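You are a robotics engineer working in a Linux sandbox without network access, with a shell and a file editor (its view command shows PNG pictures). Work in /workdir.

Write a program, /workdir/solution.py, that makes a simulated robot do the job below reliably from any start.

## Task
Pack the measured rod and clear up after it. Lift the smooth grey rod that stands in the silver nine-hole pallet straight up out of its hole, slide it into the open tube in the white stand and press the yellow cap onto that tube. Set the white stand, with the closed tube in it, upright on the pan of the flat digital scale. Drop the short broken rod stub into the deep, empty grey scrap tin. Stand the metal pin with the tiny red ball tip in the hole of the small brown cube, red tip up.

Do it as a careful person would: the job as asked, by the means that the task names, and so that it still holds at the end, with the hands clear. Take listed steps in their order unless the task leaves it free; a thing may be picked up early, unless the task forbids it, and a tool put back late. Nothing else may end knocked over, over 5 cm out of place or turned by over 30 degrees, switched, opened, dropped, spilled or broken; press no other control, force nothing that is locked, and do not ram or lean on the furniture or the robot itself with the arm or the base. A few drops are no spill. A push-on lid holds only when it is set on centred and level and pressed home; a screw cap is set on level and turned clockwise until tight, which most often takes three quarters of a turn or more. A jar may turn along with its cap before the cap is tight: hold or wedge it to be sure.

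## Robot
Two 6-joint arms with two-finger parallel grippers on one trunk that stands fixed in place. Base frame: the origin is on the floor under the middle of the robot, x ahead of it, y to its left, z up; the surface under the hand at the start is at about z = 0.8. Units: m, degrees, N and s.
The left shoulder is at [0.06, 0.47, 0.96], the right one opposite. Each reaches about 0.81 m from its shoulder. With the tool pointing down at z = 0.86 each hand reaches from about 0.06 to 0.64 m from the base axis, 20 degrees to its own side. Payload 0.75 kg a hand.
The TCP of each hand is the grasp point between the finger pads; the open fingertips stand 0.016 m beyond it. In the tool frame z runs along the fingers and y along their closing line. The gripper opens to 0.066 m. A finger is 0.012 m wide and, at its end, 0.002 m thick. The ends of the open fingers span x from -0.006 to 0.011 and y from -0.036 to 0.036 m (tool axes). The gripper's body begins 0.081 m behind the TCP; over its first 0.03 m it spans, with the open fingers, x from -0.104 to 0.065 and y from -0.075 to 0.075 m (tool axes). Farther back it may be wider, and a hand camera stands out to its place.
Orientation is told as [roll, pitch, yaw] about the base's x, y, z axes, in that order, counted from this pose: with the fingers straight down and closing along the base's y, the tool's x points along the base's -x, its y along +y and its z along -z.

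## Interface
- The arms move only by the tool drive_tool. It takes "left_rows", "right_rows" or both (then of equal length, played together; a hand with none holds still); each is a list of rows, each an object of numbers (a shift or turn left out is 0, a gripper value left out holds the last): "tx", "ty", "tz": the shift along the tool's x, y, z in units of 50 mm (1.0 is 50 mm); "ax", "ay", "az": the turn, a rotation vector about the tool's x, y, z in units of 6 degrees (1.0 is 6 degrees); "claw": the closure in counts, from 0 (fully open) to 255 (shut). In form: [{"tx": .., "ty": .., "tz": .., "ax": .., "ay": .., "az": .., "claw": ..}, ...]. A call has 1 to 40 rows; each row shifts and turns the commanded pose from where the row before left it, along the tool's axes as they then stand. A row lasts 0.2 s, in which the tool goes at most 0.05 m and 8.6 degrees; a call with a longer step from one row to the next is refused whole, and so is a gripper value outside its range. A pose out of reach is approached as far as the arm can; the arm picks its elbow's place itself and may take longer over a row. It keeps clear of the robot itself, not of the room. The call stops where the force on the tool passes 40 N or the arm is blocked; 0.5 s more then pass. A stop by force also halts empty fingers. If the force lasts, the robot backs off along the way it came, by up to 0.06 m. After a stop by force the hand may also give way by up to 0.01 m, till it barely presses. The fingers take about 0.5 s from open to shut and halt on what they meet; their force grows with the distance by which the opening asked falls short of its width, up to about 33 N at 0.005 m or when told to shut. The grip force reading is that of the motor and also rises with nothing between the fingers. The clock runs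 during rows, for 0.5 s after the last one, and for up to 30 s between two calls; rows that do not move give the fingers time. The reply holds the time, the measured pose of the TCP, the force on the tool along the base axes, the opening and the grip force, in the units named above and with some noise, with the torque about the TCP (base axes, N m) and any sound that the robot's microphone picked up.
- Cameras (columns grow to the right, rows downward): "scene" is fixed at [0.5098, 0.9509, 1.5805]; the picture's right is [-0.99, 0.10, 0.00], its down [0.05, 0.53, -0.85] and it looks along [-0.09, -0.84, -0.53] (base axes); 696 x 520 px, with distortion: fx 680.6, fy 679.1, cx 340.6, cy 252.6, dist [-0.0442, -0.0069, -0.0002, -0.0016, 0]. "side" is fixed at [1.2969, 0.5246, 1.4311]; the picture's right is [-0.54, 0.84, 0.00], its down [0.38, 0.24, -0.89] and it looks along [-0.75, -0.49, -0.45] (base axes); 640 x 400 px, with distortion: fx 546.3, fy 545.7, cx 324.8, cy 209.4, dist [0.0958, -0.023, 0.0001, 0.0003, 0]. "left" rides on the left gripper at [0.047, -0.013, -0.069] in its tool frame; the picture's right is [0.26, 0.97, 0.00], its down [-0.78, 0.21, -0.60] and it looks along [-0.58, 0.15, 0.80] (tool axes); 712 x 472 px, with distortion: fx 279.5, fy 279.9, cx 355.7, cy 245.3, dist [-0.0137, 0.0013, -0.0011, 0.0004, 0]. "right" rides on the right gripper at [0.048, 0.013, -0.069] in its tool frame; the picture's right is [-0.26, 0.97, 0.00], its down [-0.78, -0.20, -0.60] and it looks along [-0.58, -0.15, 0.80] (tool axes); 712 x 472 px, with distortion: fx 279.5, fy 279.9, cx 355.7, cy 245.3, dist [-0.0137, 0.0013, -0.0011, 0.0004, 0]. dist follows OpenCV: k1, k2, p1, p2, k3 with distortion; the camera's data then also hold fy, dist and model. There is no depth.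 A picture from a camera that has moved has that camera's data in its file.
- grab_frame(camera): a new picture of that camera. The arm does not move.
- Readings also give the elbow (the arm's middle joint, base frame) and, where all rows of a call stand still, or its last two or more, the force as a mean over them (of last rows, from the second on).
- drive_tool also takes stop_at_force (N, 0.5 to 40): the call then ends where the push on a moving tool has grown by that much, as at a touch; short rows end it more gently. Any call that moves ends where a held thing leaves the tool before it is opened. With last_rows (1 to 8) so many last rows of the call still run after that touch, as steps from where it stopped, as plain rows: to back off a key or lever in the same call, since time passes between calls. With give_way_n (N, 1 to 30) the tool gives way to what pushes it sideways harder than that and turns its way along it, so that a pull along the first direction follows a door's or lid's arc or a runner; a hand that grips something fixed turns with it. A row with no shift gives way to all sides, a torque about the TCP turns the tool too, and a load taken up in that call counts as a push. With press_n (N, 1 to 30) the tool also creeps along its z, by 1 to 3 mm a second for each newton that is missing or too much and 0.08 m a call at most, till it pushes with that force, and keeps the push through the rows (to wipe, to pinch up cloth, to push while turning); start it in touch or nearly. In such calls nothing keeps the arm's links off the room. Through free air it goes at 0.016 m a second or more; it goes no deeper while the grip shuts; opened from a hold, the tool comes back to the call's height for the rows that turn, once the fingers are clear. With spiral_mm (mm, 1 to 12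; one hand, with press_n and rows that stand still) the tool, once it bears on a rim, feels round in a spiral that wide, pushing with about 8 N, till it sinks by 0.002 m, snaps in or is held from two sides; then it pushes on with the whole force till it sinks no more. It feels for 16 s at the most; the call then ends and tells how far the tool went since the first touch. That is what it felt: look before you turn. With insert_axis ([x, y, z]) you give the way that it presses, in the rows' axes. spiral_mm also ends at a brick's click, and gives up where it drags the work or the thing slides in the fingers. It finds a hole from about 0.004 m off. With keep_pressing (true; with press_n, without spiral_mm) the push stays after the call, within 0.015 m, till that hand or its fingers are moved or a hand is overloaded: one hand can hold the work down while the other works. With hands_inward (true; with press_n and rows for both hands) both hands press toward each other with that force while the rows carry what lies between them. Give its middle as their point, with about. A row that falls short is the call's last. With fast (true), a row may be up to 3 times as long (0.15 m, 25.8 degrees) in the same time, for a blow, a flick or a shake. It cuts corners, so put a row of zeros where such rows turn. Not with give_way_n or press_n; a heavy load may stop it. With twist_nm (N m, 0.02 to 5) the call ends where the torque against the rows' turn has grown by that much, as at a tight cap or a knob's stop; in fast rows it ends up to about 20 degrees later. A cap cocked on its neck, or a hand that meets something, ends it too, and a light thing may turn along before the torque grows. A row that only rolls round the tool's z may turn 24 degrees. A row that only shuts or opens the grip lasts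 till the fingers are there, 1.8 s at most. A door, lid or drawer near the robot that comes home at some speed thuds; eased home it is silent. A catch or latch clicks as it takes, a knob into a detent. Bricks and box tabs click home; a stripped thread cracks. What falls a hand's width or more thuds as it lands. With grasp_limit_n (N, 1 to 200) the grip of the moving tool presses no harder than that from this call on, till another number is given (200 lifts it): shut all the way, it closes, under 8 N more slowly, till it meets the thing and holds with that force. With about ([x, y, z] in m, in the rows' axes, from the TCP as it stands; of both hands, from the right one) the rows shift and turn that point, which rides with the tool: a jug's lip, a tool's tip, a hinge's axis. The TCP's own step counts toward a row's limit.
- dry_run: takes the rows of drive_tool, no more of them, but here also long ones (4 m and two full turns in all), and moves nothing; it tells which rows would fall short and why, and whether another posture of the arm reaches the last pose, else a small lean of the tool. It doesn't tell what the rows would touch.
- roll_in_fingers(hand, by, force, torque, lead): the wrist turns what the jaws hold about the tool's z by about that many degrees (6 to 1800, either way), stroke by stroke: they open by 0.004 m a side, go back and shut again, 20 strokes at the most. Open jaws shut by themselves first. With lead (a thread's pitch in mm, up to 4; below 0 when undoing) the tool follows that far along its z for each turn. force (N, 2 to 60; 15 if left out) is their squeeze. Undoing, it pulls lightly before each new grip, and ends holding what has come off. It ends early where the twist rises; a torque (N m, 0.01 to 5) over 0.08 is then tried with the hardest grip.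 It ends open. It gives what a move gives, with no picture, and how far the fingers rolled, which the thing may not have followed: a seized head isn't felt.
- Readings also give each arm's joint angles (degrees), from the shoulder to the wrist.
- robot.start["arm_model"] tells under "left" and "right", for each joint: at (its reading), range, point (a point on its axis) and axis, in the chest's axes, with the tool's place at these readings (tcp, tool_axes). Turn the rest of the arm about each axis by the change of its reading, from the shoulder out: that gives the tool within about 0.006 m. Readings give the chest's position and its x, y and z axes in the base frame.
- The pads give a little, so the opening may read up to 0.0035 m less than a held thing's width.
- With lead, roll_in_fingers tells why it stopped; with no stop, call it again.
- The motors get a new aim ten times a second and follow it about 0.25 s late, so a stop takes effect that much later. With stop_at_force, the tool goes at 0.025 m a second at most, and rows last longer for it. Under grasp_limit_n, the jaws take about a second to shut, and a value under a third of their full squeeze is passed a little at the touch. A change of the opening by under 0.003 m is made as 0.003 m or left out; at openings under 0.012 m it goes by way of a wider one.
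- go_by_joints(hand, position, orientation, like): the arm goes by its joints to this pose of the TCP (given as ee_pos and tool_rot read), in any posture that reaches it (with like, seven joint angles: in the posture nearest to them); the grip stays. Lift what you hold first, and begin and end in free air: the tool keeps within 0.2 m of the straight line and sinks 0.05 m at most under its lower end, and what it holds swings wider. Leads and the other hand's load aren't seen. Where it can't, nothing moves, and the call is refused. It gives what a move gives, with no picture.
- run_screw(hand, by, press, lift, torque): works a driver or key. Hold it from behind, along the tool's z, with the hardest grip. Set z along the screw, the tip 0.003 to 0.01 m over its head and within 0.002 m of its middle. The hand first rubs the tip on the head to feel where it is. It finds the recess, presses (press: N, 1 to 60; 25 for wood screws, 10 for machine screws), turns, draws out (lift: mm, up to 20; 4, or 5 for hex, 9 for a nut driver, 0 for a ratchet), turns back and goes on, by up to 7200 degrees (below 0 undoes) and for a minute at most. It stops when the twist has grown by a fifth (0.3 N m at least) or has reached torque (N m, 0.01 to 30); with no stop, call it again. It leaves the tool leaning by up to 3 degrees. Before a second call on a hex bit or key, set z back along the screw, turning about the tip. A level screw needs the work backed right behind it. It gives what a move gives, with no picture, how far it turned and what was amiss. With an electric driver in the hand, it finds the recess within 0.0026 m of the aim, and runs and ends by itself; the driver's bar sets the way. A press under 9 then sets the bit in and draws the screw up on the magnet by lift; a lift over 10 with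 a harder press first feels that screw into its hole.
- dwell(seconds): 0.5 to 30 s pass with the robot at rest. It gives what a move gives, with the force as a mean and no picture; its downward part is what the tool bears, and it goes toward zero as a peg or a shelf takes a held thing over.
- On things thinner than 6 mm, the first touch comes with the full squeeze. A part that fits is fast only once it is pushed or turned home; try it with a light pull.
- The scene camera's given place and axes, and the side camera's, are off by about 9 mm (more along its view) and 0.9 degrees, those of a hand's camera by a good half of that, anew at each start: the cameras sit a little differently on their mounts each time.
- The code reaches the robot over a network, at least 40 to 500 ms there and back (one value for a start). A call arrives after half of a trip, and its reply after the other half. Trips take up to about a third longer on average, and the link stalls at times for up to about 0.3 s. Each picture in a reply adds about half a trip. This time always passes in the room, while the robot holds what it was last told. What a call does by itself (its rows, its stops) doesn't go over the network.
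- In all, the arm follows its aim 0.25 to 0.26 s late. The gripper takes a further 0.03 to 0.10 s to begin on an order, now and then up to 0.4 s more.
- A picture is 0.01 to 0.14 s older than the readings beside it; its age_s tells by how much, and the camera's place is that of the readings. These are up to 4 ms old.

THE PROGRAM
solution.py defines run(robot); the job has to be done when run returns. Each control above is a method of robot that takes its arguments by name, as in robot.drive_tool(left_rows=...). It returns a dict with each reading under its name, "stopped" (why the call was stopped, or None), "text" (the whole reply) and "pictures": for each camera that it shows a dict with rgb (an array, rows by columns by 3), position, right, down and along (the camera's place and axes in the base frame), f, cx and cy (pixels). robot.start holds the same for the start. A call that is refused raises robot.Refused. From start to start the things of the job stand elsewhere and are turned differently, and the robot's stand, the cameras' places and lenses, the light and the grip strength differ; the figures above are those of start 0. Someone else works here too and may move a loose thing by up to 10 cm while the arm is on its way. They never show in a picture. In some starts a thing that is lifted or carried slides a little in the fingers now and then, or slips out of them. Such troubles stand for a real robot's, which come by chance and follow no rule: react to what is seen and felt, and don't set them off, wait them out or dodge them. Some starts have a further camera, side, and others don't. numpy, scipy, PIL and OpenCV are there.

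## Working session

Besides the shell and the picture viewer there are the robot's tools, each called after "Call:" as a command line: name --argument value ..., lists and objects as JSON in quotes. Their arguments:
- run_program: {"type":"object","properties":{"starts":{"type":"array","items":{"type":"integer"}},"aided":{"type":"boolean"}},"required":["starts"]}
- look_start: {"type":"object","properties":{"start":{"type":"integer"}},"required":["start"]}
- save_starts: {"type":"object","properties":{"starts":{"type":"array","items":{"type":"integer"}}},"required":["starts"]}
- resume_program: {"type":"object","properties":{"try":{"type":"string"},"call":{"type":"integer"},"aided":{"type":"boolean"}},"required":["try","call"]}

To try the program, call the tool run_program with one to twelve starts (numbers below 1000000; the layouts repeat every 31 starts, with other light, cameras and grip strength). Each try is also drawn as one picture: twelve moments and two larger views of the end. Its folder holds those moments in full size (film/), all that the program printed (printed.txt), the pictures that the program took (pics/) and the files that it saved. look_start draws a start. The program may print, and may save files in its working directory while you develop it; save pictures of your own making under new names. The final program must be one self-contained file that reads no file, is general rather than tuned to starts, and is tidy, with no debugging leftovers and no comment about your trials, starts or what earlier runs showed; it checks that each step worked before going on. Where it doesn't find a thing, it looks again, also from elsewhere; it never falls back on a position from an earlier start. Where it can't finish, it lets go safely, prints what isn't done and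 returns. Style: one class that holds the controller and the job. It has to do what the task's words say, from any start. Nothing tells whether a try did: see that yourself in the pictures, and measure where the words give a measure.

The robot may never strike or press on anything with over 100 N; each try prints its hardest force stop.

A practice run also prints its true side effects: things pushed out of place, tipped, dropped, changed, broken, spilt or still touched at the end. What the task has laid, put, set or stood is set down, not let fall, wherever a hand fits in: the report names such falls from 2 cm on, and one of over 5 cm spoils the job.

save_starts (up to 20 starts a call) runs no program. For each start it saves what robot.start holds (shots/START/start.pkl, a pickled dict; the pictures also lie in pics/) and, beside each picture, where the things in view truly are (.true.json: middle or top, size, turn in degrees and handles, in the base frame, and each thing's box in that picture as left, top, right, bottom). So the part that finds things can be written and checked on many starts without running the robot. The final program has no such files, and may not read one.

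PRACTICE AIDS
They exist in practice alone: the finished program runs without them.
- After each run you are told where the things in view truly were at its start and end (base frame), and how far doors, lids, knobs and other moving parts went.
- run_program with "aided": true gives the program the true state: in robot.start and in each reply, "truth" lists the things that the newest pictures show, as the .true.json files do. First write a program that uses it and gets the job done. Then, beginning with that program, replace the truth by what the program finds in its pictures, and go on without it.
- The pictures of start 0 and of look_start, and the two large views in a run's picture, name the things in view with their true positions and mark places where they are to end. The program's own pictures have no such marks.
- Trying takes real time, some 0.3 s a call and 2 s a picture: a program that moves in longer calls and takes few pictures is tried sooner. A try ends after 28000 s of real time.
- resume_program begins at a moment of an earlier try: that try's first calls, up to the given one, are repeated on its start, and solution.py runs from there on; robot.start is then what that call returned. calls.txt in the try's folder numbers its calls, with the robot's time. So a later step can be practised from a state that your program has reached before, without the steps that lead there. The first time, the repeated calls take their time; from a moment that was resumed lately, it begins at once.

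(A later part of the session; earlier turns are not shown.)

Call:
run_program --starts '[80,81,82,83,84,85,86,87,88,89,90,162]'

```text
start 80: the program ran to its end; ended at 507 s after 281 calls; force stops 0; side effects: none; picture: runs/035_start80/film.png
truly, at the start (base frame, m): carbide rod blank middle [0.519, -0.283, 0.894], turned 180.0 degrees; yellow cap packing tube top [0.55, -0.157, 0.809], turned 180.0 degrees; packing tube middle [0.55, -0.157, 0.85], turned 180.0 degrees; tube stand middle [0.55, -0.157, 0.82], turned 180.0 degrees; flat digital scale pan top [0.588, -0.007, 0.818], turned -90.0 degrees; broken rod stub middle [0.399, -0.025, 0.815], turned -101.0 degrees; carbide scrap tin middle [0.393, 0.129, 0.838], turned -88.0 degrees; ruby tipped master pin middle [0.455, -0.288, 0.869], turned 180.0 degrees; master pin stand bore top [0.37, -0.207, 0.808], turned 180.0 degrees; tube cap middle [0.42, -0.137, 0.814], turned 180.0 degrees; flat digital scale tare button middle [0.484, -0.062, 0.819], slid to -0.0 (shut 0.0, open 0.002); master pin stand middle [0.37, -0.207, 0.82], turned 180.0 degrees; oil felt tin middle [0.38, 0.273, 0.808], turned 180.0 degrees; flat digital scale middle [0.57, -0.007, 0.809], turned -90.0 degrees; aluminium rod pallet middle [0.482, -0.325, 0.833], turned 180.0 degrees
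truly, at the end (base frame, m): carbide rod blank middle [0.579, -0.017, 0.878], turned -144.0 degrees; yellow cap packing tube top [0.58, -0.017, 0.827], turned -155.0 degrees; packing tube middle [0.58, -0.017, 0.868], turned -155.0 degrees; tube stand middle [0.581, -0.017, 0.838], turned -150.0 degrees; flat digital scale pan top [0.588, -0.007, 0.818], turned -90.0 degrees; broken rod stub middle [0.393, 0.115, 0.81], turned -178.0 degrees; carbide scrap tin middle [0.393, 0.129, 0.838], turned -88.0 degrees; ruby tipped master pin middle [0.369, -0.209, 0.852], turned 21.0 degrees; master pin stand bore top [0.37, -0.209, 0.808], turned 179.0 degrees; rubber stamp middle [0.4, 0.5, 0.839], turned -100.0 degrees; felt oiling block middle [0.39, 0.393, 0.812], turned -165.0 degrees; aluminium rod pallet middle [0.482, -0.325, 0.833], turned 180.0 degrees; oil felt tin middle [0.38, 0.273, 0.808], turned 180.0 degrees; master pin stand middle [0.37, -0.209, 0.82], turned 179.0 degrees; bench brush middle [0.617, 0.447, 0.822], turned -160.0 degrees; machine hatch door middle [0.39, -0.696, 1.366], slid to 0.0 (shut 0.0, open 0.37)
truly, parts that move: flat digital scale tare button slides from 0 (shut) to 2 (open) mm: -0 at the start, -0 to -0 on the way, -0 at the end; ink pad lid turns from 0 (shut) to 180 (open) degrees: 180 at the start, 180 to 180 on the way, 180 at the end; machine hatch door slides from 0 (shut) to 370 (open) mm: 0 at the start, 0 to 0 on the way, 0 at the end

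start 81: the program ran to its end; ended at 511 s after 278 calls; force stops 0; side effects: none; picture: runs/035_start81/film.png
truly, at the start (base frame, m): carbide rod blank middle [0.469, -0.372, 0.894], turned 180.0 degrees; yellow cap packing tube top [0.5, -0.246, 0.809], turned 180.0 degrees; packing tube middle [0.5, -0.246, 0.85], turned 180.0 degrees; tube stand middle [0.5, -0.246, 0.82], turned 180.0 degrees; flat digital scale pan top [0.538, -0.096, 0.818], turned -90.0 degrees; broken rod stub middle [0.344, -0.098, 0.815], turned 172.0 degrees; carbide scrap tin middle [0.335, 0.022, 0.838], turned -14.0 degrees; ruby tipped master pin middle [0.405, -0.377, 0.869], turned 180.0 degrees; master pin stand bore top [0.32, -0.296, 0.808], turned 180.0 degrees; aluminium rod pallet middle [0.432, -0.414, 0.833], turned 180.0 degrees; rubber stamp middle [0.35, 0.55, 0.839], turned -100.0 degrees; machine hatch door middle [0.34, -0.646, 1.366], slid to 0.0 (shut 0.0, open 0.37); master pin stand middle [0.32, -0.296, 0.82], turned 180.0 degrees; bench brush middle [0.567, 0.497, 0.822], turned -160.0 degrees; felt oiling block middle [0.34, 0.304, 0.812], turned -165.0 degrees; tube cap middle [0.37, -0.226, 0.814], turned 180.0 degrees
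truly, at the end (base frame, m): carbide rod blank middle [0.54, -0.097, 0.878], turned 158.0 degrees; yellow cap packing tube top [0.54, -0.097, 0.827], turned 172.0 degrees; packing tube middle [0.54, -0.097, 0.868], turned 172.0 degrees; tube stand middle [0.54, -0.097, 0.838], turned 179.0 degrees; flat digital scale pan top [0.538, -0.096, 0.818], turned -90.0 degrees; broken rod stub middle [0.348, 0.034, 0.81], turned -16.0 degrees; carbide scrap tin middle [0.336, 0.026, 0.838], turned -14.0 degrees; ruby tipped master pin middle [0.319, -0.3, 0.852], turned -15.0 degrees; master pin stand bore top [0.319, -0.299, 0.808], turned 179.0 degrees; aluminium rod pallet middle [0.432, -0.414, 0.833], turned 180.0 degrees; rubber stamp middle [0.35, 0.55, 0.839], turned -100.0 degrees; master pin stand middle [0.319, -0.299, 0.82], turned 179.0 degrees; felt oiling block middle [0.34, 0.304, 0.812], turned -165.0 degrees; bench brush middle [0.567, 0.497, 0.822], turned -160.0 degrees; machine hatch door middle [0.34, -0.646, 1.366], slid to 0.0 (shut 0.0, open 0.37); oil felt tin middle [0.33, 0.184, 0.808], turned 180.0 degrees
truly, parts that move: machine hatch door slides from 0 (shut) to 370 (open) mm: 0 at the start, 0 to 0 on the way, 0 at the end; flat digital scale tare button slides from 0 (shut) to 2 (open) mm: -0 at the start, -0 to -0 on the way, -0 at the end

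start 82: the program ran to its end; ended at 490 s after 279 calls; force stops 0; side effects: none; picture: runs/035_start82/film.png
truly, at the start (base frame, m): carbide rod blank middle [0.519, -0.298, 0.894], turned -180.0 degrees; yellow cap packing tube top [0.55, -0.172, 0.809], turned -180.0 degrees; packing tube middle [0.55, -0.172, 0.85], turned -180.0 degrees; tube stand middle [0.55, -0.172, 0.82], turned -180.0 degrees; flat digital scale pan top [0.588, -0.022, 0.818], turned -90.0 degrees; broken rod stub middle [0.422, -0.042, 0.815], turned -72.0 degrees; carbide scrap tin middle [0.385, 0.089, 0.838], turned -30.0 degrees; ruby tipped master pin middle [0.455, -0.302, 0.869], turned -180.0 degrees; master pin stand bore top [0.37, -0.222, 0.808], turned -180.0 degrees; master pin stand middle [0.37, -0.222, 0.82], turned -180.0 degrees; tube cap middle [0.42, -0.152, 0.814], turned -180.0 degrees; flat digital scale tare button middle [0.484, -0.077, 0.819], slid to -0.0 (shut 0.0, open 0.002); aluminium rod pallet middle [0.482, -0.34, 0.833], turned -180.0 degrees; oil felt tin middle [0.38, 0.258, 0.808], turned -180.0 degrees; flat digital scale middle [0.57, -0.022, 0.809], turned -90.0 degrees
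truly, at the end (base frame, m): carbide rod blank middle [0.578, -0.032, 0.878], turned -158.0 degrees; yellow cap packing tube top [0.579, -0.032, 0.827], turned -144.0 degrees; packing tube middle [0.579, -0.032, 0.868], turned -144.0 degrees; tube stand middle [0.58, -0.033, 0.838], turned -151.0 degrees; flat digital scale pan top [0.588, -0.022, 0.818], turned -90.0 degrees; broken rod stub middle [0.391, 0.1, 0.81], turned -53.0 degrees; carbide scrap tin middle [0.387, 0.091, 0.838], turned -31.0 degrees; ruby tipped master pin middle [0.37, -0.225, 0.852], turned 19.0 degrees; master pin stand bore top [0.371, -0.225, 0.808], turned -180.0 degrees; rubber stamp middle [0.4, 0.5, 0.839], turned -100.0 degrees; felt oiling block middle [0.39, 0.378, 0.812], turned -165.0 degrees; aluminium rod pallet middle [0.482, -0.34, 0.833], turned 180.0 degrees; oil felt tin middle [0.38, 0.258, 0.808], turned -180.0 degrees; master pin stand middle [0.371, -0.225, 0.82], turned -180.0 degrees; machine hatch door middle [0.39, -0.695, 1.366], slid to 0.0 (shut 0.0, open 0.37); chuck jaw middle [0.35, -0.857, 1.145], slid to -0.0 (shut 0.0, open 0.003)
truly, parts that move: flat digital scale tare button slides from 0 (shut) to 2 (open) mm: -0 at the start, -0 to -0 on the way, -0 at the end; ink pad lid turns from 0 (shut) to 180 (open) degrees: 180 at the start, 180 to 180 on the way, 180 at the end; machine hatch door slides from 0 (shut) to 370 (open) mm: 0 at the start, 0 to 0 on the way, 0 at the end; chuck jaw slides from 0 (shut) to 3 (open) mm: -0 at the start, -0 to -0 on the way, -0 at the end

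start 83: the program ran to its end; ended at 528 s after 279 calls; force stops 0; side effects: none; picture: runs/035_start83/film.png
truly, at the start (base frame, m): carbide rod blank middle [0.519, -0.363, 0.894], turned 180.0 degrees; yellow cap packing tube top [0.55, -0.237, 0.809], turned 180.0 degrees; packing tube middle [0.55, -0.237, 0.85], turned 180.0 degrees; tube stand middle [0.55, -0.237, 0.82], turned 180.0 degrees; flat digital scale pan top [0.588, -0.087, 0.818], turned -90.0 degrees; broken rod stub middle [0.389, -0.003, 0.815], turned 41.0 degrees; carbide scrap tin middle [0.477, 0.081, 0.838], turned 86.0 degrees; ruby tipped master pin middle [0.455, -0.368, 0.869], turned 180.0 degrees; master pin stand bore top [0.37, -0.287, 0.808], turned 180.0 degrees; aluminium rod pallet middle [0.482, -0.405, 0.833], turned 180.0 degrees; master pin stand middle [0.37, -0.287, 0.82], turned 180.0 degrees; oil felt tin middle [0.38, 0.193, 0.808], turned 180.0 degrees; flat digital scale tare button middle [0.484, -0.142, 0.819], slid to -0.0 (shut 0.0, open 0.002); tube cap middle [0.42, -0.217, 0.814], turned 180.0 degrees; machine hatch door middle [0.39, -0.696, 1.366], slid to 0.0 (shut 0.0, open 0.37); flat digital scale middle [0.57, -0.087, 0.809], turned -90.0 degrees
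truly, at the end (base frame, m): carbide rod blank middle [0.59, -0.089, 0.878], turned -172.0 degrees; yellow cap packing tube top [0.59, -0.088, 0.827], turned -161.0 degrees; packing tube middle [0.59, -0.088, 0.868], turned -161.0 degrees; tube stand middle [0.589, -0.088, 0.838], turned -165.0 degrees; flat digital scale pan top [0.588, -0.087, 0.818], turned -90.0 degrees; broken rod stub middle [0.458, 0.084, 0.81], turned 58.0 degrees; carbide scrap tin middle [0.475, 0.082, 0.838], turned 86.0 degrees; ruby tipped master pin middle [0.369, -0.29, 0.852], turned 5.0 degrees; master pin stand bore top [0.369, -0.29, 0.808], turned 179.0 degrees; rubber stamp middle [0.4, 0.5, 0.839], turned -100.0 degrees; aluminium rod pallet middle [0.482, -0.405, 0.833], turned 180.0 degrees; master pin stand middle [0.369, -0.29, 0.82], turned 179.0 degrees; felt oiling block middle [0.39, 0.313, 0.812], turned -165.0 degrees; oil felt tin middle [0.38, 0.193, 0.808], turned 180.0 degrees; bench brush middle [0.617, 0.447, 0.822], turned -160.0 degrees; machine hatch door middle [0.39, -0.696, 1.366], slid to 0.0 (shut 0.0, open 0.37)
truly, parts that move: flat digital scale tare button slides from 0 (shut) to 2 (open) mm: -0 at the start, -0 to -0 on the way, -0 at the end; machine hatch door slides from 0 (shut) to 370 (open) mm: 0 at the start, 0 to 0 on the way, 0 at the end; ink pad lid turns from 0 (shut) to 180 (open) degrees: 180 at the start, 180 to 180 on the way, 180 at the end

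start 84: the program ran to its end; ended at 491 s after 279 calls; force stops 0; side effects: none; picture: runs/035_start84/film.png
truly, at the start (base frame, m): carbide rod blank middle [0.469, -0.26, 0.894], turned -180.0 degrees; yellow cap packing tube top [0.5, -0.134, 0.809], turned -180.0 degrees; packing tube middle [0.5, -0.134, 0.85], turned -180.0 degrees; tube stand middle [0.5, -0.134, 0.82], turned -180.0 degrees; flat digital scale pan top [0.538, 0.016, 0.818], turned -90.0 degrees; broken rod stub middle [0.372, -0.007, 0.815], turned 145.0 degrees; carbide scrap tin middle [0.338, 0.123, 0.838], turned 28.0 degrees; ruby tipped master pin middle [0.405, -0.264, 0.869], turned -180.0 degrees; master pin stand bore top [0.32, -0.184, 0.808], turned -180.0 degrees; aluminium rod pallet middle [0.432, -0.302, 0.833], turned -180.0 degrees; master pin stand middle [0.32, -0.184, 0.82], turned -180.0 degrees; flat digital scale tare button middle [0.434, -0.039, 0.819], slid to -0.0 (shut 0.0, open 0.002); tube cap middle [0.37, -0.114, 0.814], turned -180.0 degrees; flat digital scale middle [0.52, 0.016, 0.809], turned -90.0 degrees; oil felt tin middle [0.33, 0.296, 0.808], turned -180.0 degrees
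truly, at the end (base frame, m): carbide rod blank middle [0.531, 0.006, 0.878], turned -141.0 degrees; yellow cap packing tube top [0.53, 0.006, 0.827], turned -108.0 degrees; packing tube middle [0.53, 0.006, 0.868], turned -108.0 degrees; tube stand middle [0.53, 0.007, 0.838], turned -120.0 degrees; flat digital scale pan top [0.538, 0.016, 0.818], turned -90.0 degrees; broken rod stub middle [0.333, 0.137, 0.81], turned 6.0 degrees; carbide scrap tin middle [0.338, 0.124, 0.838], turned 28.0 degrees; ruby tipped master pin middle [0.321, -0.183, 0.852], turned 3.0 degrees; master pin stand bore top [0.321, -0.183, 0.808], turned 179.0 degrees; rubber stamp middle [0.35, 0.5, 0.839], turned -100.0 degrees; felt oiling block middle [0.34, 0.416, 0.812], turned -165.0 degrees; aluminium rod pallet middle [0.432, -0.302, 0.833], turned 180.0 degrees; oil felt tin middle [0.33, 0.296, 0.808], turned -180.0 degrees; ink pad lid middle [0.365, 0.627, 0.803], turned to 180.0 degrees (shut 0.0, open 180.0); bench brush middle [0.567, 0.447, 0.822], turned -160.0 degrees; master pin stand middle [0.321, -0.183, 0.82], turned 179.0 degrees
truly, parts that move: flat digital scale tare button slides from 0 (shut) to 2 (open) mm: -0 at the start, -0 to -0 on the way, -0 at the end; ink pad lid turns from 0 (shut) to 180 (open) degrees: 180 at the start, 180 to 180 on the way, 180 at the end; machine hatch door slides from 0 (shut) to 370 (open) mm: 0 at the start, 0 to 0 on the way, 0 at the end

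start 85: the program ran to its end; ended at 506 s after 288 calls; force stops 0; side effects: none; picture: runs/035_start85/film.png
truly, at the start (base frame, m): carbide rod blank middle [0.569, -0.345, 0.894], turned -180.0 degrees; yellow cap packing tube top [0.6, -0.218, 0.809], turned -180.0 degrees; packing tube middle [0.6, -0.218, 0.85], turned -180.0 degrees; tube stand middle [0.6, -0.218, 0.82], turned -180.0 degrees; flat digital scale pan top [0.638, -0.068, 0.818], turned -90.0 degrees; broken rod stub middle [0.481, -0.091, 0.815], turned 59.0 degrees; carbide scrap tin middle [0.47, 0.093, 0.838], turned 42.0 degrees; ruby tipped master pin middle [0.505, -0.349, 0.869], turned -180.0 degrees; master pin stand bore top [0.42, -0.268, 0.808], turned -180.0 degrees; master pin stand middle [0.42, -0.268, 0.82], turned -180.0 degrees; aluminium rod pallet middle [0.532, -0.387, 0.833], turned -180.0 degrees; oil felt tin middle [0.43, 0.212, 0.808], turned -180.0 degrees; tube cap middle [0.47, -0.198, 0.814], turned -180.0 degrees; flat digital scale tare button middle [0.534, -0.123, 0.819], slid to -0.0 (shut 0.0, open 0.002); machine hatch door middle [0.44, -0.645, 1.366], slid to 0.0 (shut 0.0, open 0.37); flat digital scale middle [0.62, -0.068, 0.809], turned -90.0 degrees
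truly, at the end (base frame, m): carbide rod blank middle [0.631, -0.077, 0.878], turned 172.0 degrees; yellow cap packing tube top [0.631, -0.077, 0.827], turned -175.0 degrees; packing tube middle [0.631, -0.077, 0.868], turned -175.0 degrees; tube stand middle [0.631, -0.077, 0.838], turned -165.0 degrees; flat digital scale pan top [0.638, -0.068, 0.818], turned -90.0 degrees; broken rod stub middle [0.481, 0.094, 0.81], turned 92.0 degrees; carbide scrap tin middle [0.47, 0.093, 0.838], turned 42.0 degrees; ruby tipped master pin middle [0.42, -0.269, 0.852], turned 4.0 degrees; master pin stand bore top [0.42, -0.269, 0.808], turned 179.0 degrees; master pin stand middle [0.42, -0.269, 0.82], turned 179.0 degrees; aluminium rod pallet middle [0.532, -0.387, 0.833], turned 180.0 degrees; oil felt tin middle [0.43, 0.212, 0.808], turned -180.0 degrees; machine hatch door middle [0.44, -0.645, 1.366], slid to 0.0 (shut 0.0, open 0.37); measuring spindle middle [0.4, -0.82, 1.124], turned to 0.0 degrees (shut 0.0, open 360.0)
truly, parts that move: flat digital scale tare button slides from 0 (shut) to 2 (open) mm: -0 at the start, -0 to -0 on the way, -0 at the end; machine hatch door slides from 0 (shut) to 370 (open) mm: 0 at the start, 0 to 0 on the way, 0 at the end; ink pad lid turns from 0 (shut) to 180 (open) degrees: 180 at the start, 180 to 180 on the way, 180 at the end; measuring spindle turns from 0 (shut) to 360 (open) degrees: 0 at the start, 0 to 0 on the way, 0 at the end

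start 86: the program ran to its end; ended at 549 s after 317 calls; force stops 0; side effects: none; picture: runs/035_start86/film.png
truly, at the start (base frame, m): carbide rod blank middle [0.519, -0.23, 0.894], turned -180.0 degrees; yellow cap packing tube top [0.55, -0.103, 0.809], turned -180.0 degrees; packing tube middle [0.55, -0.103, 0.85], turned -180.0 degrees; tube stand middle [0.55, -0.103, 0.82], turned -180.0 degrees; flat digital scale pan top [0.588, 0.047, 0.818], turned -90.0 degrees; broken rod stub middle [0.423, 0.043, 0.815], turned 96.0 degrees; carbide scrap tin middle [0.386, 0.127, 0.838], turned 86.0 degrees; ruby tipped master pin middle [0.455, -0.234, 0.869], turned -180.0 degrees; master pin stand bore top [0.37, -0.153, 0.808], turned -180.0 degrees; master pin stand middle [0.37, -0.153, 0.82], turned -180.0 degrees; aluminium rod pallet middle [0.482, -0.272, 0.833], turned -180.0 degrees; tube cap middle [0.42, -0.083, 0.814], turned -180.0 degrees; flat digital scale tare button middle [0.484, -0.008, 0.819], slid to -0.0 (shut 0.0, open 0.002); flat digital scale middle [0.57, 0.047, 0.809], turned -90.0 degrees; oil felt tin middle [0.38, 0.327, 0.808], turned -180.0 degrees
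truly, at the end (base frame, m): carbide rod blank middle [0.57, 0.039, 0.878], turned -139.0 degrees; yellow cap packing tube top [0.57, 0.038, 0.827], turned -153.0 degrees; packing tube middle [0.57, 0.038, 0.868], turned -153.0 degrees; tube stand middle [0.57, 0.037, 0.838], turned -136.0 degrees; flat digital scale pan top [0.588, 0.047, 0.818], turned -90.0 degrees; broken rod stub middle [0.459, 0.174, 0.81], turned 79.0 degrees; carbide scrap tin middle [0.445, 0.177, 0.838], turned 85.0 degrees; ruby tipped master pin middle [0.372, -0.154, 0.852], turned 15.0 degrees; master pin stand bore top [0.371, -0.155, 0.808], turned -179.0 degrees; felt oiling block middle [0.39, 0.447, 0.812], turned -165.0 degrees; oil felt tin middle [0.38, 0.327, 0.808], turned -180.0 degrees; rubber stamp middle [0.4, 0.55, 0.839], turned -100.0 degrees; aluminium rod pallet middle [0.482, -0.272, 0.833], turned 180.0 degrees; machine hatch door middle [0.39, -0.645, 1.366], slid to 0.0 (shut 0.0, open 0.37); bench brush middle [0.617, 0.497, 0.822], turned -160.0 degrees; master pin stand middle [0.371, -0.155, 0.82], turned -179.0 degrees
truly, parts that move: flat digital scale tare button slides from 0 (shut) to 2 (open) mm: -0 at the start, -0 to -0 on the way, -0 at the end; ink pad lid turns from 0 (shut) to 180 (open) degrees: 180 at the start, 180 to 180 on the way, 180 at the end; machine hatch door slides from 0 (shut) to 370 (open) mm: 0 at the start, 0 to 0 on the way, 0 at the end; measuring spindle turns from 0 (shut) to 360 (open) degrees: 0 at the start, 0 to 0 on the way, 0 at the end
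Setback: the tin has been moved.

start 87: the program ran to its end; ended at 483 s after 281 calls; force stops 0; side effects: none; picture: runs/035_start87/film.png
truly, at the start (base frame, m): carbide rod blank middle [0.469, -0.201, 0.894], turned -180.0 degrees; yellow cap packing tube top [0.5, -0.075, 0.809], turned -180.0 degrees; packing tube middle [0.5, -0.075, 0.85], turned -180.0 degrees; tube stand middle [0.5, -0.075, 0.82], turned -180.0 degrees; flat digital scale pan top [0.538, 0.075, 0.818], turned -90.0 degrees; broken rod stub middle [0.348, 0.113, 0.815], turned -156.0 degrees; carbide scrap tin middle [0.348, 0.243, 0.838], turned -161.0 degrees; ruby tipped master pin middle [0.405, -0.205, 0.869], turned -180.0 degrees; master pin stand bore top [0.32, -0.125, 0.808], turned -180.0 degrees; master pin stand middle [0.32, -0.125, 0.82], turned -180.0 degrees; aluminium rod pallet middle [0.432, -0.243, 0.833], turned -180.0 degrees; tube cap middle [0.37, -0.055, 0.814], turned -180.0 degrees; flat digital scale tare button middle [0.434, 0.02, 0.819], slid to -0.0 (shut 0.0, open 0.002); flat digital scale middle [0.52, 0.075, 0.809], turned -90.0 degrees; oil felt tin middle [0.33, 0.355, 0.808], turned -180.0 degrees
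truly, at the end (base frame, m): carbide rod blank middle [0.528, 0.068, 0.878], turned -107.0 degrees; yellow cap packing tube top [0.529, 0.068, 0.827], turned -107.0 degrees; packing tube middle [0.529, 0.068, 0.868], turned -107.0 degrees; tube stand middle [0.529, 0.068, 0.838], turned -120.0 degrees; flat digital scale pan top [0.538, 0.075, 0.818], turned -90.0 degrees; broken rod stub middle [0.329, 0.236, 0.81], turned 102.0 degrees; carbide scrap tin middle [0.346, 0.243, 0.838], turned -161.0 degrees; ruby tipped master pin middle [0.318, -0.123, 0.852], turned -146.0 degrees; master pin stand bore top [0.319, -0.123, 0.808], turned -180.0 degrees; felt oiling block middle [0.34, 0.475, 0.812], turned -165.0 degrees; oil felt tin middle [0.33, 0.355, 0.808], turned -180.0 degrees; aluminium rod pallet middle [0.432, -0.243, 0.833], turned -180.0 degrees; machine hatch door middle [0.34, -0.645, 1.366], slid to 0.0 (shut 0.0, open 0.37); chuck jaw middle [0.3, -0.807, 1.145], slid to -0.0 (shut 0.0, open 0.003); measuring spindle middle [0.3, -0.82, 1.124], turned to 0.0 degrees (shut 0.0, open 360.0); master pin stand middle [0.319, -0.123, 0.82], turned -180.0 degrees
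truly, parts that move: flat digital scale tare button slides from 0 (shut) to 2 (open) mm: -0 at the start, -0 to -0 on the way, -0 at the end; machine hatch door slides from 0 (shut) to 370 (open) mm: 0 at the start, 0 to 0 on the way, 0 at the end; ink pad lid turns from 0 (shut) to 180 (open) degrees: 180 at the start, 180 to 180 on the way, 180 at the end; chuck jaw slides from 0 (shut) to 3 (open) mm: -0 at the start, -0 to -0 on the way, -0 at the end; measuring spindle turns from 0 (shut) to 360 (open) degrees: 0 at the start, 0 to 0 on the way, 0 at the end

start 88: the program ran to its end; ended at 854 s after 227 calls; force stops 0; side effects: none; picture: runs/035_start88/film.png
truly, at the start (base frame, m): carbide rod blank middle [0.569, -0.34, 0.894], turned 180.0 degrees; yellow cap packing tube top [0.6, -0.214, 0.809], turned 180.0 degrees; packing tube middle [0.6, -0.214, 0.85], turned 180.0 degrees; tube stand middle [0.6, -0.214, 0.82], turned 180.0 degrees; flat digital scale pan top [0.638, -0.064, 0.818], turned -90.0 degrees; broken rod stub middle [0.422, 0.042, 0.815], turned 81.0 degrees; carbide scrap tin middle [0.489, 0.102, 0.838], turned -81.0 degrees; ruby tipped master pin middle [0.505, -0.345, 0.869], turned 180.0 degrees; master pin stand bore top [0.42, -0.264, 0.808], turned 180.0 degrees; master pin stand middle [0.42, -0.264, 0.82], turned 180.0 degrees; aluminium rod pallet middle [0.532, -0.382, 0.833], turned 180.0 degrees; tube cap middle [0.47, -0.194, 0.814], turned 180.0 degrees; oil felt tin middle [0.43, 0.216, 0.808], turned 180.0 degrees; flat digital scale tare button middle [0.534, -0.119, 0.819], slid to -0.0 (shut 0.0, open 0.002); machine hatch door middle [0.44, -0.646, 1.366], slid to 0.0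 (shut 0.0, open 0.37); flat digital scale middle [0.62, -0.064, 0.809], turned -90.0 degrees
truly, at the end (base frame, m): carbide rod blank middle [0.678, -0.33, 0.805], turned -43.0 degrees; yellow cap packing tube top [0.6, -0.214, 0.809], turned 180.0 degrees; packing tube middle [0.6, -0.214, 0.85], turned 180.0 degrees; tube stand middle [0.6, -0.214, 0.82], turned 180.0 degrees; flat digital scale pan top [0.638, -0.064, 0.818], turned -90.0 degrees; broken rod stub middle [0.47, 0.103, 0.81], turned 89.0 degrees; carbide scrap tin middle [0.489, 0.102, 0.838], turned -81.0 degrees; ruby tipped master pin middle [0.422, -0.267, 0.852], turned 18.0 degrees; master pin stand bore top [0.422, -0.267, 0.808], turned -180.0 degrees; felt oiling block middle [0.44, 0.336, 0.812], turned -165.0 degrees; master pin stand middle [0.422, -0.267, 0.82], turned -180.0 degrees; aluminium rod pallet middle [0.532, -0.382, 0.833], turned 180.0 degrees; oil felt tin middle [0.43, 0.216, 0.808], turned 180.0 degrees; machine hatch door middle [0.44, -0.646, 1.366], slid to 0.0 (shut 0.0, open 0.37); tube cap middle [0.47, -0.194, 0.814], turned 180.0 degrees; measuring spindle middle [0.4, -0.82, 1.124], turned to 0.0 degrees (shut 0.0, open 360.0)
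truly, parts that move: flat digital scale tare button slides from 0 (shut) to 2 (open) mm: -0 at the start, -0 to -0 on the way, -0 at the end; machine hatch door slides from 0 (shut) to 370 (open) mm: 0 at the start, 0 to 0 on the way, 0 at the end; spare key turns from 0 (shut) to 360 (open) degrees: 0 at the start, 0 to 0 on the way, 0 at the end; measuring spindle turns from 0 (shut) to 360 (open) degrees: 0 at the start, 0 to 0 on the way, 0 at the end; ink pad lid turns from 0 (shut) to 180 (open) degrees: 180 at the start, 180 to 180 on the way, 180 at the end; log-in key turns from 0 (shut) to 90 (open) degrees: 90 at the start, 90 to 90 on the way, 90 at the end; measure start button slides from 0 (shut) to 3 (open) mm: -0 at the start, -0 to -0 on the way, -0 at the end; machine emergency stop slides from 0 (shut) to 6 (open) mm: 0 at the start, 0 to 0 on the way, 0 at the end
Setback: the rod slipped out of the fingers.
Setback: the rod was not found.
Setback: the rod was not found.
Setback: the rod was not found.
Setback: the rod was not found.
Setback: the rod was not found.
Setback: the rod was not found.
Setback: the rod was not found.
Setback: the rod was not found.
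Setback: the rod was not found.
Setback: the rod was not found.
Setback: the rod was not found.
Setback: the rod was not found.
Setback: the rod was not found.
Setback: the rod was not found.
Setback: the rod was not found.
Setback: the rod was not found.
Setback: the rod was not found.
Setback: the rod was not found.
Setback: the rod was not found.
Not done: the rod has not been seen in its place at the tube.
Not done: the cap has not been seen in its place at the tube.
Not done: the stand has not been seen in its place at the scale.

start 89: the program ran to its end; ended at 701 s after 340 calls; force stops 0; side effects: none; picture: runs/035_start89/film.png
truly, at the start (base frame, m): carbide rod blank middle [0.469, -0.437, 0.894], turned -180.0 degrees; yellow cap packing tube top [0.5, -0.311, 0.809], turned -180.0 degrees; packing tube middle [0.5, -0.311, 0.85], turned -180.0 degrees; tube stand middle [0.5, -0.311, 0.82], turned -180.0 degrees; flat digital scale pan top [0.538, -0.161, 0.818], turned -90.0 degrees; broken rod stub middle [0.33, -0.171, 0.815], turned 180.0 degrees; carbide scrap tin middle [0.393, 0.002, 0.838], turned -131.0 degrees; ruby tipped master pin middle [0.405, -0.441, 0.869], turned -180.0 degrees; master pin stand bore top [0.32, -0.361, 0.808], turned -180.0 degrees; rubber stamp middle [0.35, 0.55, 0.839], turned -100.0 degrees; bench brush middle [0.567, 0.497, 0.822], turned -160.0 degrees; ink pad lid middle [0.365, 0.677, 0.803], turned to 180.0 degrees (shut 0.0, open 180.0); felt oiling block middle [0.34, 0.239, 0.812], turned -165.0 degrees; marker pen middle [0.6, 0.64, 0.809], turned -168.0 degrees; machine hatch door middle [0.34, -0.645, 1.366], slid to 0.0 (shut 0.0, open 0.37); master pin stand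 middle [0.32, -0.361, 0.82], turned -180.0 degrees
truly, at the end (base frame, m): carbide rod blank middle [0.541, -0.16, 0.878], turned 165.0 degrees; yellow cap packing tube top [0.54, -0.16, 0.827], turned 165.0 degrees; packing tube middle [0.54, -0.16, 0.868], turned 165.0 degrees; tube stand middle [0.541, -0.161, 0.838], turned 180.0 degrees; flat digital scale pan top [0.538, -0.161, 0.818], turned -90.0 degrees; broken rod stub middle [0.392, -0.014, 0.81], turned 176.0 degrees; carbide scrap tin middle [0.393, 0.002, 0.838], turned -131.0 degrees; ruby tipped master pin middle [0.319, -0.363, 0.852], turned -124.0 degrees; master pin stand bore top [0.32, -0.363, 0.808], turned 180.0 degrees; master pin stand middle [0.32, -0.363, 0.82], turned 180.0 degrees; aluminium rod pallet middle [0.432, -0.479, 0.833], turned 180.0 degrees; rubber stamp middle [0.35, 0.55, 0.839], turned -100.0 degrees; felt oiling block middle [0.34, 0.239, 0.812], turned -165.0 degrees; bench brush middle [0.567, 0.497, 0.822], turned -160.0 degrees; flat digital scale tare button middle [0.434, -0.216, 0.819], slid to -0.0 (shut 0.0, open 0.002); machine hatch door middle [0.34, -0.645, 1.366], slid to 0.0 (shut 0.0, open 0.37)
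truly, parts that move: ink pad lid turns from 0 (shut) to 180 (open) degrees: 180 at the start, 180 to 180 on the way, 180 at the end; machine hatch door slides from 0 (shut) to 370 (open) mm: 0 at the start, 0 to 0 on the way, 0 at the end; flat digital scale tare button slides from 0 (shut) to 2 (open) mm: -0 at the start, -0 to -0 on the way, -0 at the end; chuck jaw slides from 0 (shut) to 3 (open) mm: -0 at the start, -0 to -0 on the way, -0 at the end; measuring spindle turns from 0 (shut) to 360 (open) degrees: 0 at the start, 0 to 0 on the way, 0 at the end
Setback: the pin has been moved.

start 90: the program ran to its end; ended at 515 s after 294 calls; force stops 0; side effects: none; picture: runs/035_start90/film.png
truly, at the start (base frame, m): carbide rod blank middle [0.519, -0.415, 0.894], turned 180.0 degrees; yellow cap packing tube top [0.55, -0.288, 0.809], turned 180.0 degrees; packing tube middle [0.55, -0.288, 0.85], turned 180.0 degrees; tube stand middle [0.55, -0.288, 0.82], turned 180.0 degrees; flat digital scale pan top [0.588, -0.138, 0.818], turned -90.0 degrees; broken rod stub middle [0.423, -0.092, 0.815], turned -36.0 degrees; carbide scrap tin middle [0.375, 0.003, 0.838], turned -151.0 degrees; ruby tipped master pin middle [0.455, -0.42, 0.869], turned 180.0 degrees; master pin stand bore top [0.37, -0.338, 0.808], turned 180.0 degrees; aluminium rod pallet middle [0.482, -0.457, 0.833], turned 180.0 degrees; rubber stamp middle [0.4, 0.55, 0.839], turned -100.0 degrees; master pin stand middle [0.37, -0.338, 0.82], turned 180.0 degrees; machine hatch door middle [0.39, -0.646, 1.366], slid to 0.0 (shut 0.0, open 0.37); bench brush middle [0.617, 0.497, 0.822], turned -160.0 degrees; tube cap middle [0.42, -0.268, 0.814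], turned 180.0 degrees; felt oiling block middle [0.39, 0.262, 0.812], turned -165.0 degrees
truly, at the end (base frame, m): carbide rod blank middle [0.589, -0.138, 0.878], turned 160.0 degrees; yellow cap packing tube top [0.59, -0.138, 0.827], turned 172.0 degrees; packing tube middle [0.59, -0.138, 0.868], turned 172.0 degrees; tube stand middle [0.589, -0.139, 0.838], turned 179.0 degrees; flat digital scale pan top [0.588, -0.138, 0.818], turned -90.0 degrees; broken rod stub middle [0.436, 0.038, 0.819], turned -50.0 degrees; carbide scrap tin middle [0.431, 0.031, 0.838], turned -155.0 degrees; ruby tipped master pin middle [0.37, -0.34, 0.852], turned 1.0 degrees; master pin stand bore top [0.37, -0.34, 0.808], turned 180.0 degrees; master pin stand middle [0.37, -0.34, 0.82], turned 180.0 degrees; rubber stamp middle [0.4, 0.55, 0.839], turned -100.0 degrees; aluminium rod pallet middle [0.482, -0.457, 0.833], turned 180.0 degrees; felt oiling block middle [0.39, 0.262, 0.812], turned -165.0 degrees; machine hatch door middle [0.39, -0.646, 1.366], slid to 0.0 (shut 0.0, open 0.37); bench brush middle [0.617, 0.497, 0.822], turned -160.0 degrees; measuring spindle middle [0.35, -0.82, 1.124], turned to 0.0 degrees (shut 0.0, open 360.0)
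truly, parts that move: machine hatch door slides from 0 (shut) to 370 (open) mm: 0 at the start, 0 to 0 on the way, 0 at the end; measuring spindle turns from 0 (shut) to 360 (open) degrees: 0 at the start, 0 to 0 on the way, 0 at the end; flat digital scale tare button slides from 0 (shut) to 2 (open) mm: -0 at the start, -0 to -0 on the way, -0 at the end; ink pad lid turns from 0 (shut) to 180 (open) degrees: 180 at the start, 180 to 180 on the way, 180 at the end
Setback: the tin has been moved.

start 162: the program ran to its end; ended at 538 s after 302 calls; force stops 0; side effects: none; picture: runs/035_start162/film.png
truly, at the start (base frame, m): carbide rod blank middle [0.569, -0.217, 0.894], turned -180.0 degrees; yellow cap packing tube top [0.6, -0.091, 0.809], turned -180.0 degrees; packing tube middle [0.6, -0.091, 0.85], turned -180.0 degrees; tube stand middle [0.6, -0.091, 0.82], turned -180.0 degrees; flat digital scale pan top [0.638, 0.059, 0.818], turned -90.0 degrees; broken rod stub middle [0.509, -0.059, 0.815], turned -53.0 degrees; carbide scrap tin middle [0.427, 0.215, 0.838], turned -166.0 degrees; ruby tipped master pin middle [0.505, -0.221, 0.869], turned -180.0 degrees; master pin stand bore top [0.42, -0.141, 0.808], turned -180.0 degrees; master pin stand middle [0.42, -0.141, 0.82], turned -180.0 degrees; aluminium rod pallet middle [0.532, -0.259, 0.833], turned -180.0 degrees; tube cap middle [0.47, -0.071, 0.814], turned -180.0 degrees; flat digital scale tare button middle [0.534, 0.004, 0.819], slid to -0.0 (shut 0.0, open 0.002); oil felt tin middle [0.43, 0.339, 0.808], turned -180.0 degrees; flat digital scale middle [0.62, 0.059, 0.809], turned -90.0 degrees
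truly, at the end (base frame, m): carbide rod blank middle [0.619, 0.038, 0.878], turned -134.0 degrees; yellow cap packing tube top [0.62, 0.039, 0.827], turned -133.0 degrees; packing tube middle [0.62, 0.039, 0.868], turned -133.0 degrees; tube stand middle [0.62, 0.039, 0.838], turned -135.0 degrees; flat digital scale pan top [0.638, 0.059, 0.818], turned -90.0 degrees; broken rod stub middle [0.436, 0.214, 0.81], turned -94.0 degrees; carbide scrap tin middle [0.427, 0.215, 0.838], turned -166.0 degrees; ruby tipped master pin middle [0.421, -0.143, 0.852], turned 56.0 degrees; master pin stand bore top [0.422, -0.143, 0.808], turned 179.0 degrees; felt oiling block middle [0.44, 0.459, 0.812], turned -165.0 degrees; oil felt tin middle [0.43, 0.339, 0.808], turned -180.0 degrees; rubber stamp middle [0.45, 0.55, 0.839], turned -100.0 degrees; aluminium rod pallet middle [0.532, -0.259, 0.833], turned 180.0 degrees; machine hatch door middle [0.44, -0.645, 1.366], slid to 0.0 (shut 0.0, open 0.37); ink pad lid middle [0.465, 0.677, 0.803], turned to 180.0 degrees (shut 0.0, open 180.0); measuring spindle middle [0.4, -0.82, 1.124], turned to 0.0 degrees (shut 0.0, open 360.0)
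truly, parts that move: flat digital scale tare button slides from 0 (shut) to 2 (open) mm: -0 at the start, -0 to -0 on the way, -0 at the end; ink pad lid turns from 0 (shut) to 180 (open) degrees: 180 at the start, 180 to 180 on the way, 180 at the end; machine hatch door slides from 0 (shut) to 370 (open) mm: 0 at the start, 0 to 0 on the way, 0 at the end; measuring spindle turns from 0 (shut) to 360 (open) degrees: 0 at the start, 0 to 0 on the way, 0 at the end
```

View /workdir/runs/035_start88/film.png

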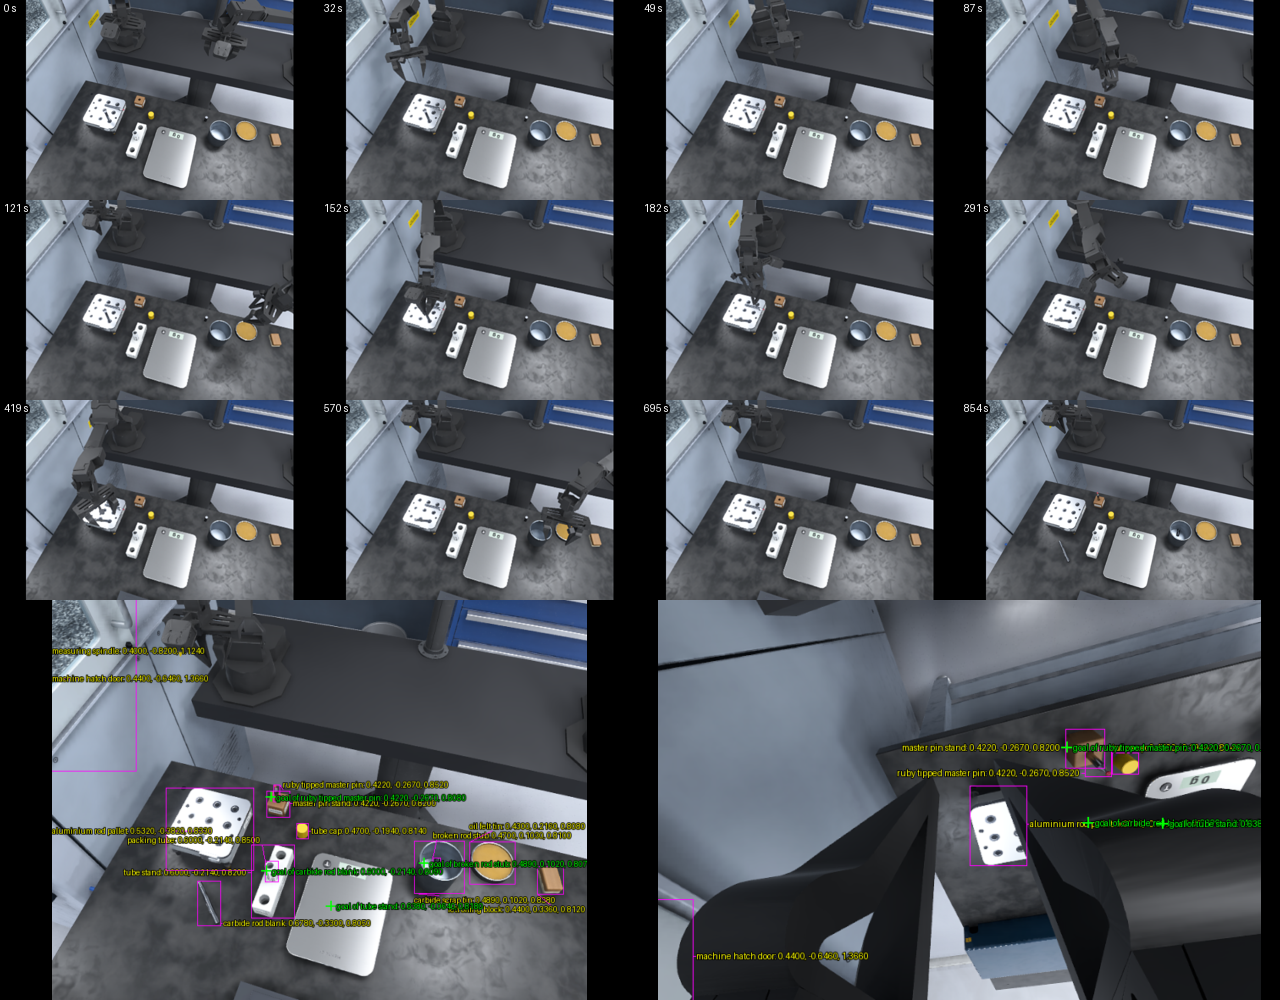

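```bash
cd /workdir/runs/035_start88; ls; ls pics | head -80 | tr '\n' ' '; ls pics | wc -l; cut -c1-150 calls.txt | sed -n 36,110p; ls ../../dev
```

```text
calls.txt
film
film.png
pics
printed.txt
solution.py
000_left.json 000_left.png 000_right.json 000_right.png 000_scene.json 000_scene.png 000_side.json 000_side.png 004_right.json 004_right.png 007_right.json 007_right.png 010_right.json 010_right.png 013_right.json 013_right.png 016_right.json 016_right.png 018_right.json 018_right.png 021_right.json 021_right.png 024_right.json 024_right.png 027_right.json 027_right.png 029_right.json 029_right.png 032_right.json 032_right.png 035_right.json 035_right.png 038_right.json 038_right.png 041_right.json 041_right.png 045_left.json 045_left.png 048_left.json 048_left.png 052_left.json 052_left.png 055_left.json 055_left.png 059_right.json 059_right.png 065_right.json 065_right.png 071_right.json 071_right.png 079_right.json 079_right.png 084_right.json 084_right.png 088_right.json 088_right.png 090_right.json 090_right.png 093_right.json 093_right.png 097_right.json 097_right.png 099_right.json 099_right.png 102_right.json 102_right.png 105_right.json 105_right.png 107_right.json 107_right.png 111_left.json 111_left.png 114_right.json 114_right.png 117_right.json 117_right.png 119_right.json 119_right.png 121_right.json 121_right.png 148
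36 122.6 s drive_tool
37 122.8 s grab_frame
38 128.0 s drive_tool
39 128.3 s grab_frame
40 135.2 s drive_tool
41 139.0 s drive_tool
42 139.2 s grab_frame
43 141.0 s drive_tool
44 142.2 s drive_tool
45 144.1 s drive_tool
46 145.9 s drive_tool
47 146.1 s grab_frame
48 147.9 s drive_tool
49 149.3 s drive_tool
50 150.7 s drive_tool
51 151.9 s drive_tool
52 152.1 s grab_frame
53 153.5 s drive_tool
54 155.2 s drive_tool
55 157.0 s drive_tool
56 158.8 s drive_tool
57 160.5 s drive_tool
58 161.8 s drive_tool
59 162.1 s grab_frame
60 164.2 s drive_tool
61 165.3 s drive_tool
62 173.0 s drive_tool
63 173.2 s grab_frame
64 182.3 s drive_tool
65 185.1 s drive_tool
66 185.3 s grab_frame
67 190.0 s drive_tool
68 190.2 s grab_frame
69 198.8 s drive_tool
70 199.1 s grab_frame
71 237.9 s drive_tool
72 239.7 s drive_tool
73 239.9 s grab_frame
74 248.0 s drive_tool
75 248.2 s grab_frame
76 255.8 s drive_tool
77 256.1 s grab_frame
78 290.5 s drive_tool
79 290.8 s grab_frame
80 298.4 s drive_tool
81 298.6 s grab_frame
82 304.6 s drive_tool
83 311.4 s drive_tool
84 311.6 s grab_frame
85 318.6 s drive_tool
86 322.7 s drive_tool
87 323.0 s grab_frame
88 356.8 s drive_tool
89 357.1 s grab_frame
90 362.9 s drive_tool
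91 363.1 s grab_frame
92 368.6 s drive_tool
93 368.8 s grab_frame
94 374.2 s drive_tool
95 374.4 s grab_frame
96 380.6 s drive_tool
97 380.8 s grab_frame
98 419.3 s drive_tool
99 419.6 s grab_frame
100 425.1 s drive_tool
101 425.4 s grab_frame
102 434.4 s drive_tool
103 434.6 s grab_frame
104 443.6 s drive_tool
105 445.0 s drive_tool
106 445.2 s grab_frame
107 480.4 s drive_tool
108 480.7 s grab_frame
109 486.4 s drive_tool
110 486.7 s grab_frame
__pycache__
acc.py
ba.py
build.sh
capt.py
capx.py
crop.py
drops.py
e.py
ed.py
ent.py
ent2.py
err.py
exp_move.py
exp_rod.py
fake.py
fine.py
fit1.py
fit1.txt
fitplay.py
fk
fnd.py
foot.py
foot2.py
fric.py
fric2.py
fric3.py
fric4.py
grips.py
hand.py
held.py
ih2.py
inhand.py
jl.py
keys.pkl
kin.py
l2.py
land.py
lay.py
layouts.py
lg
m0.png
m1.png
ov.py
pal.py
pale.py
pics.py
py
rp.py
rp2.py
sheet.py
show.py
slips.py
sm
stall.py
sv.py
sw.py
sw2.py
sw3.py
sw4.py
t.py
t1.py
t2.py
t3.py
t4.py
t5.py
t6.py
t7.py
t8.py
t9.py
tq.py
tr.py
trials
troubles.py
vis.py
vis_gamma.py
wrap.py
wrapper_solution.py
z.py
```

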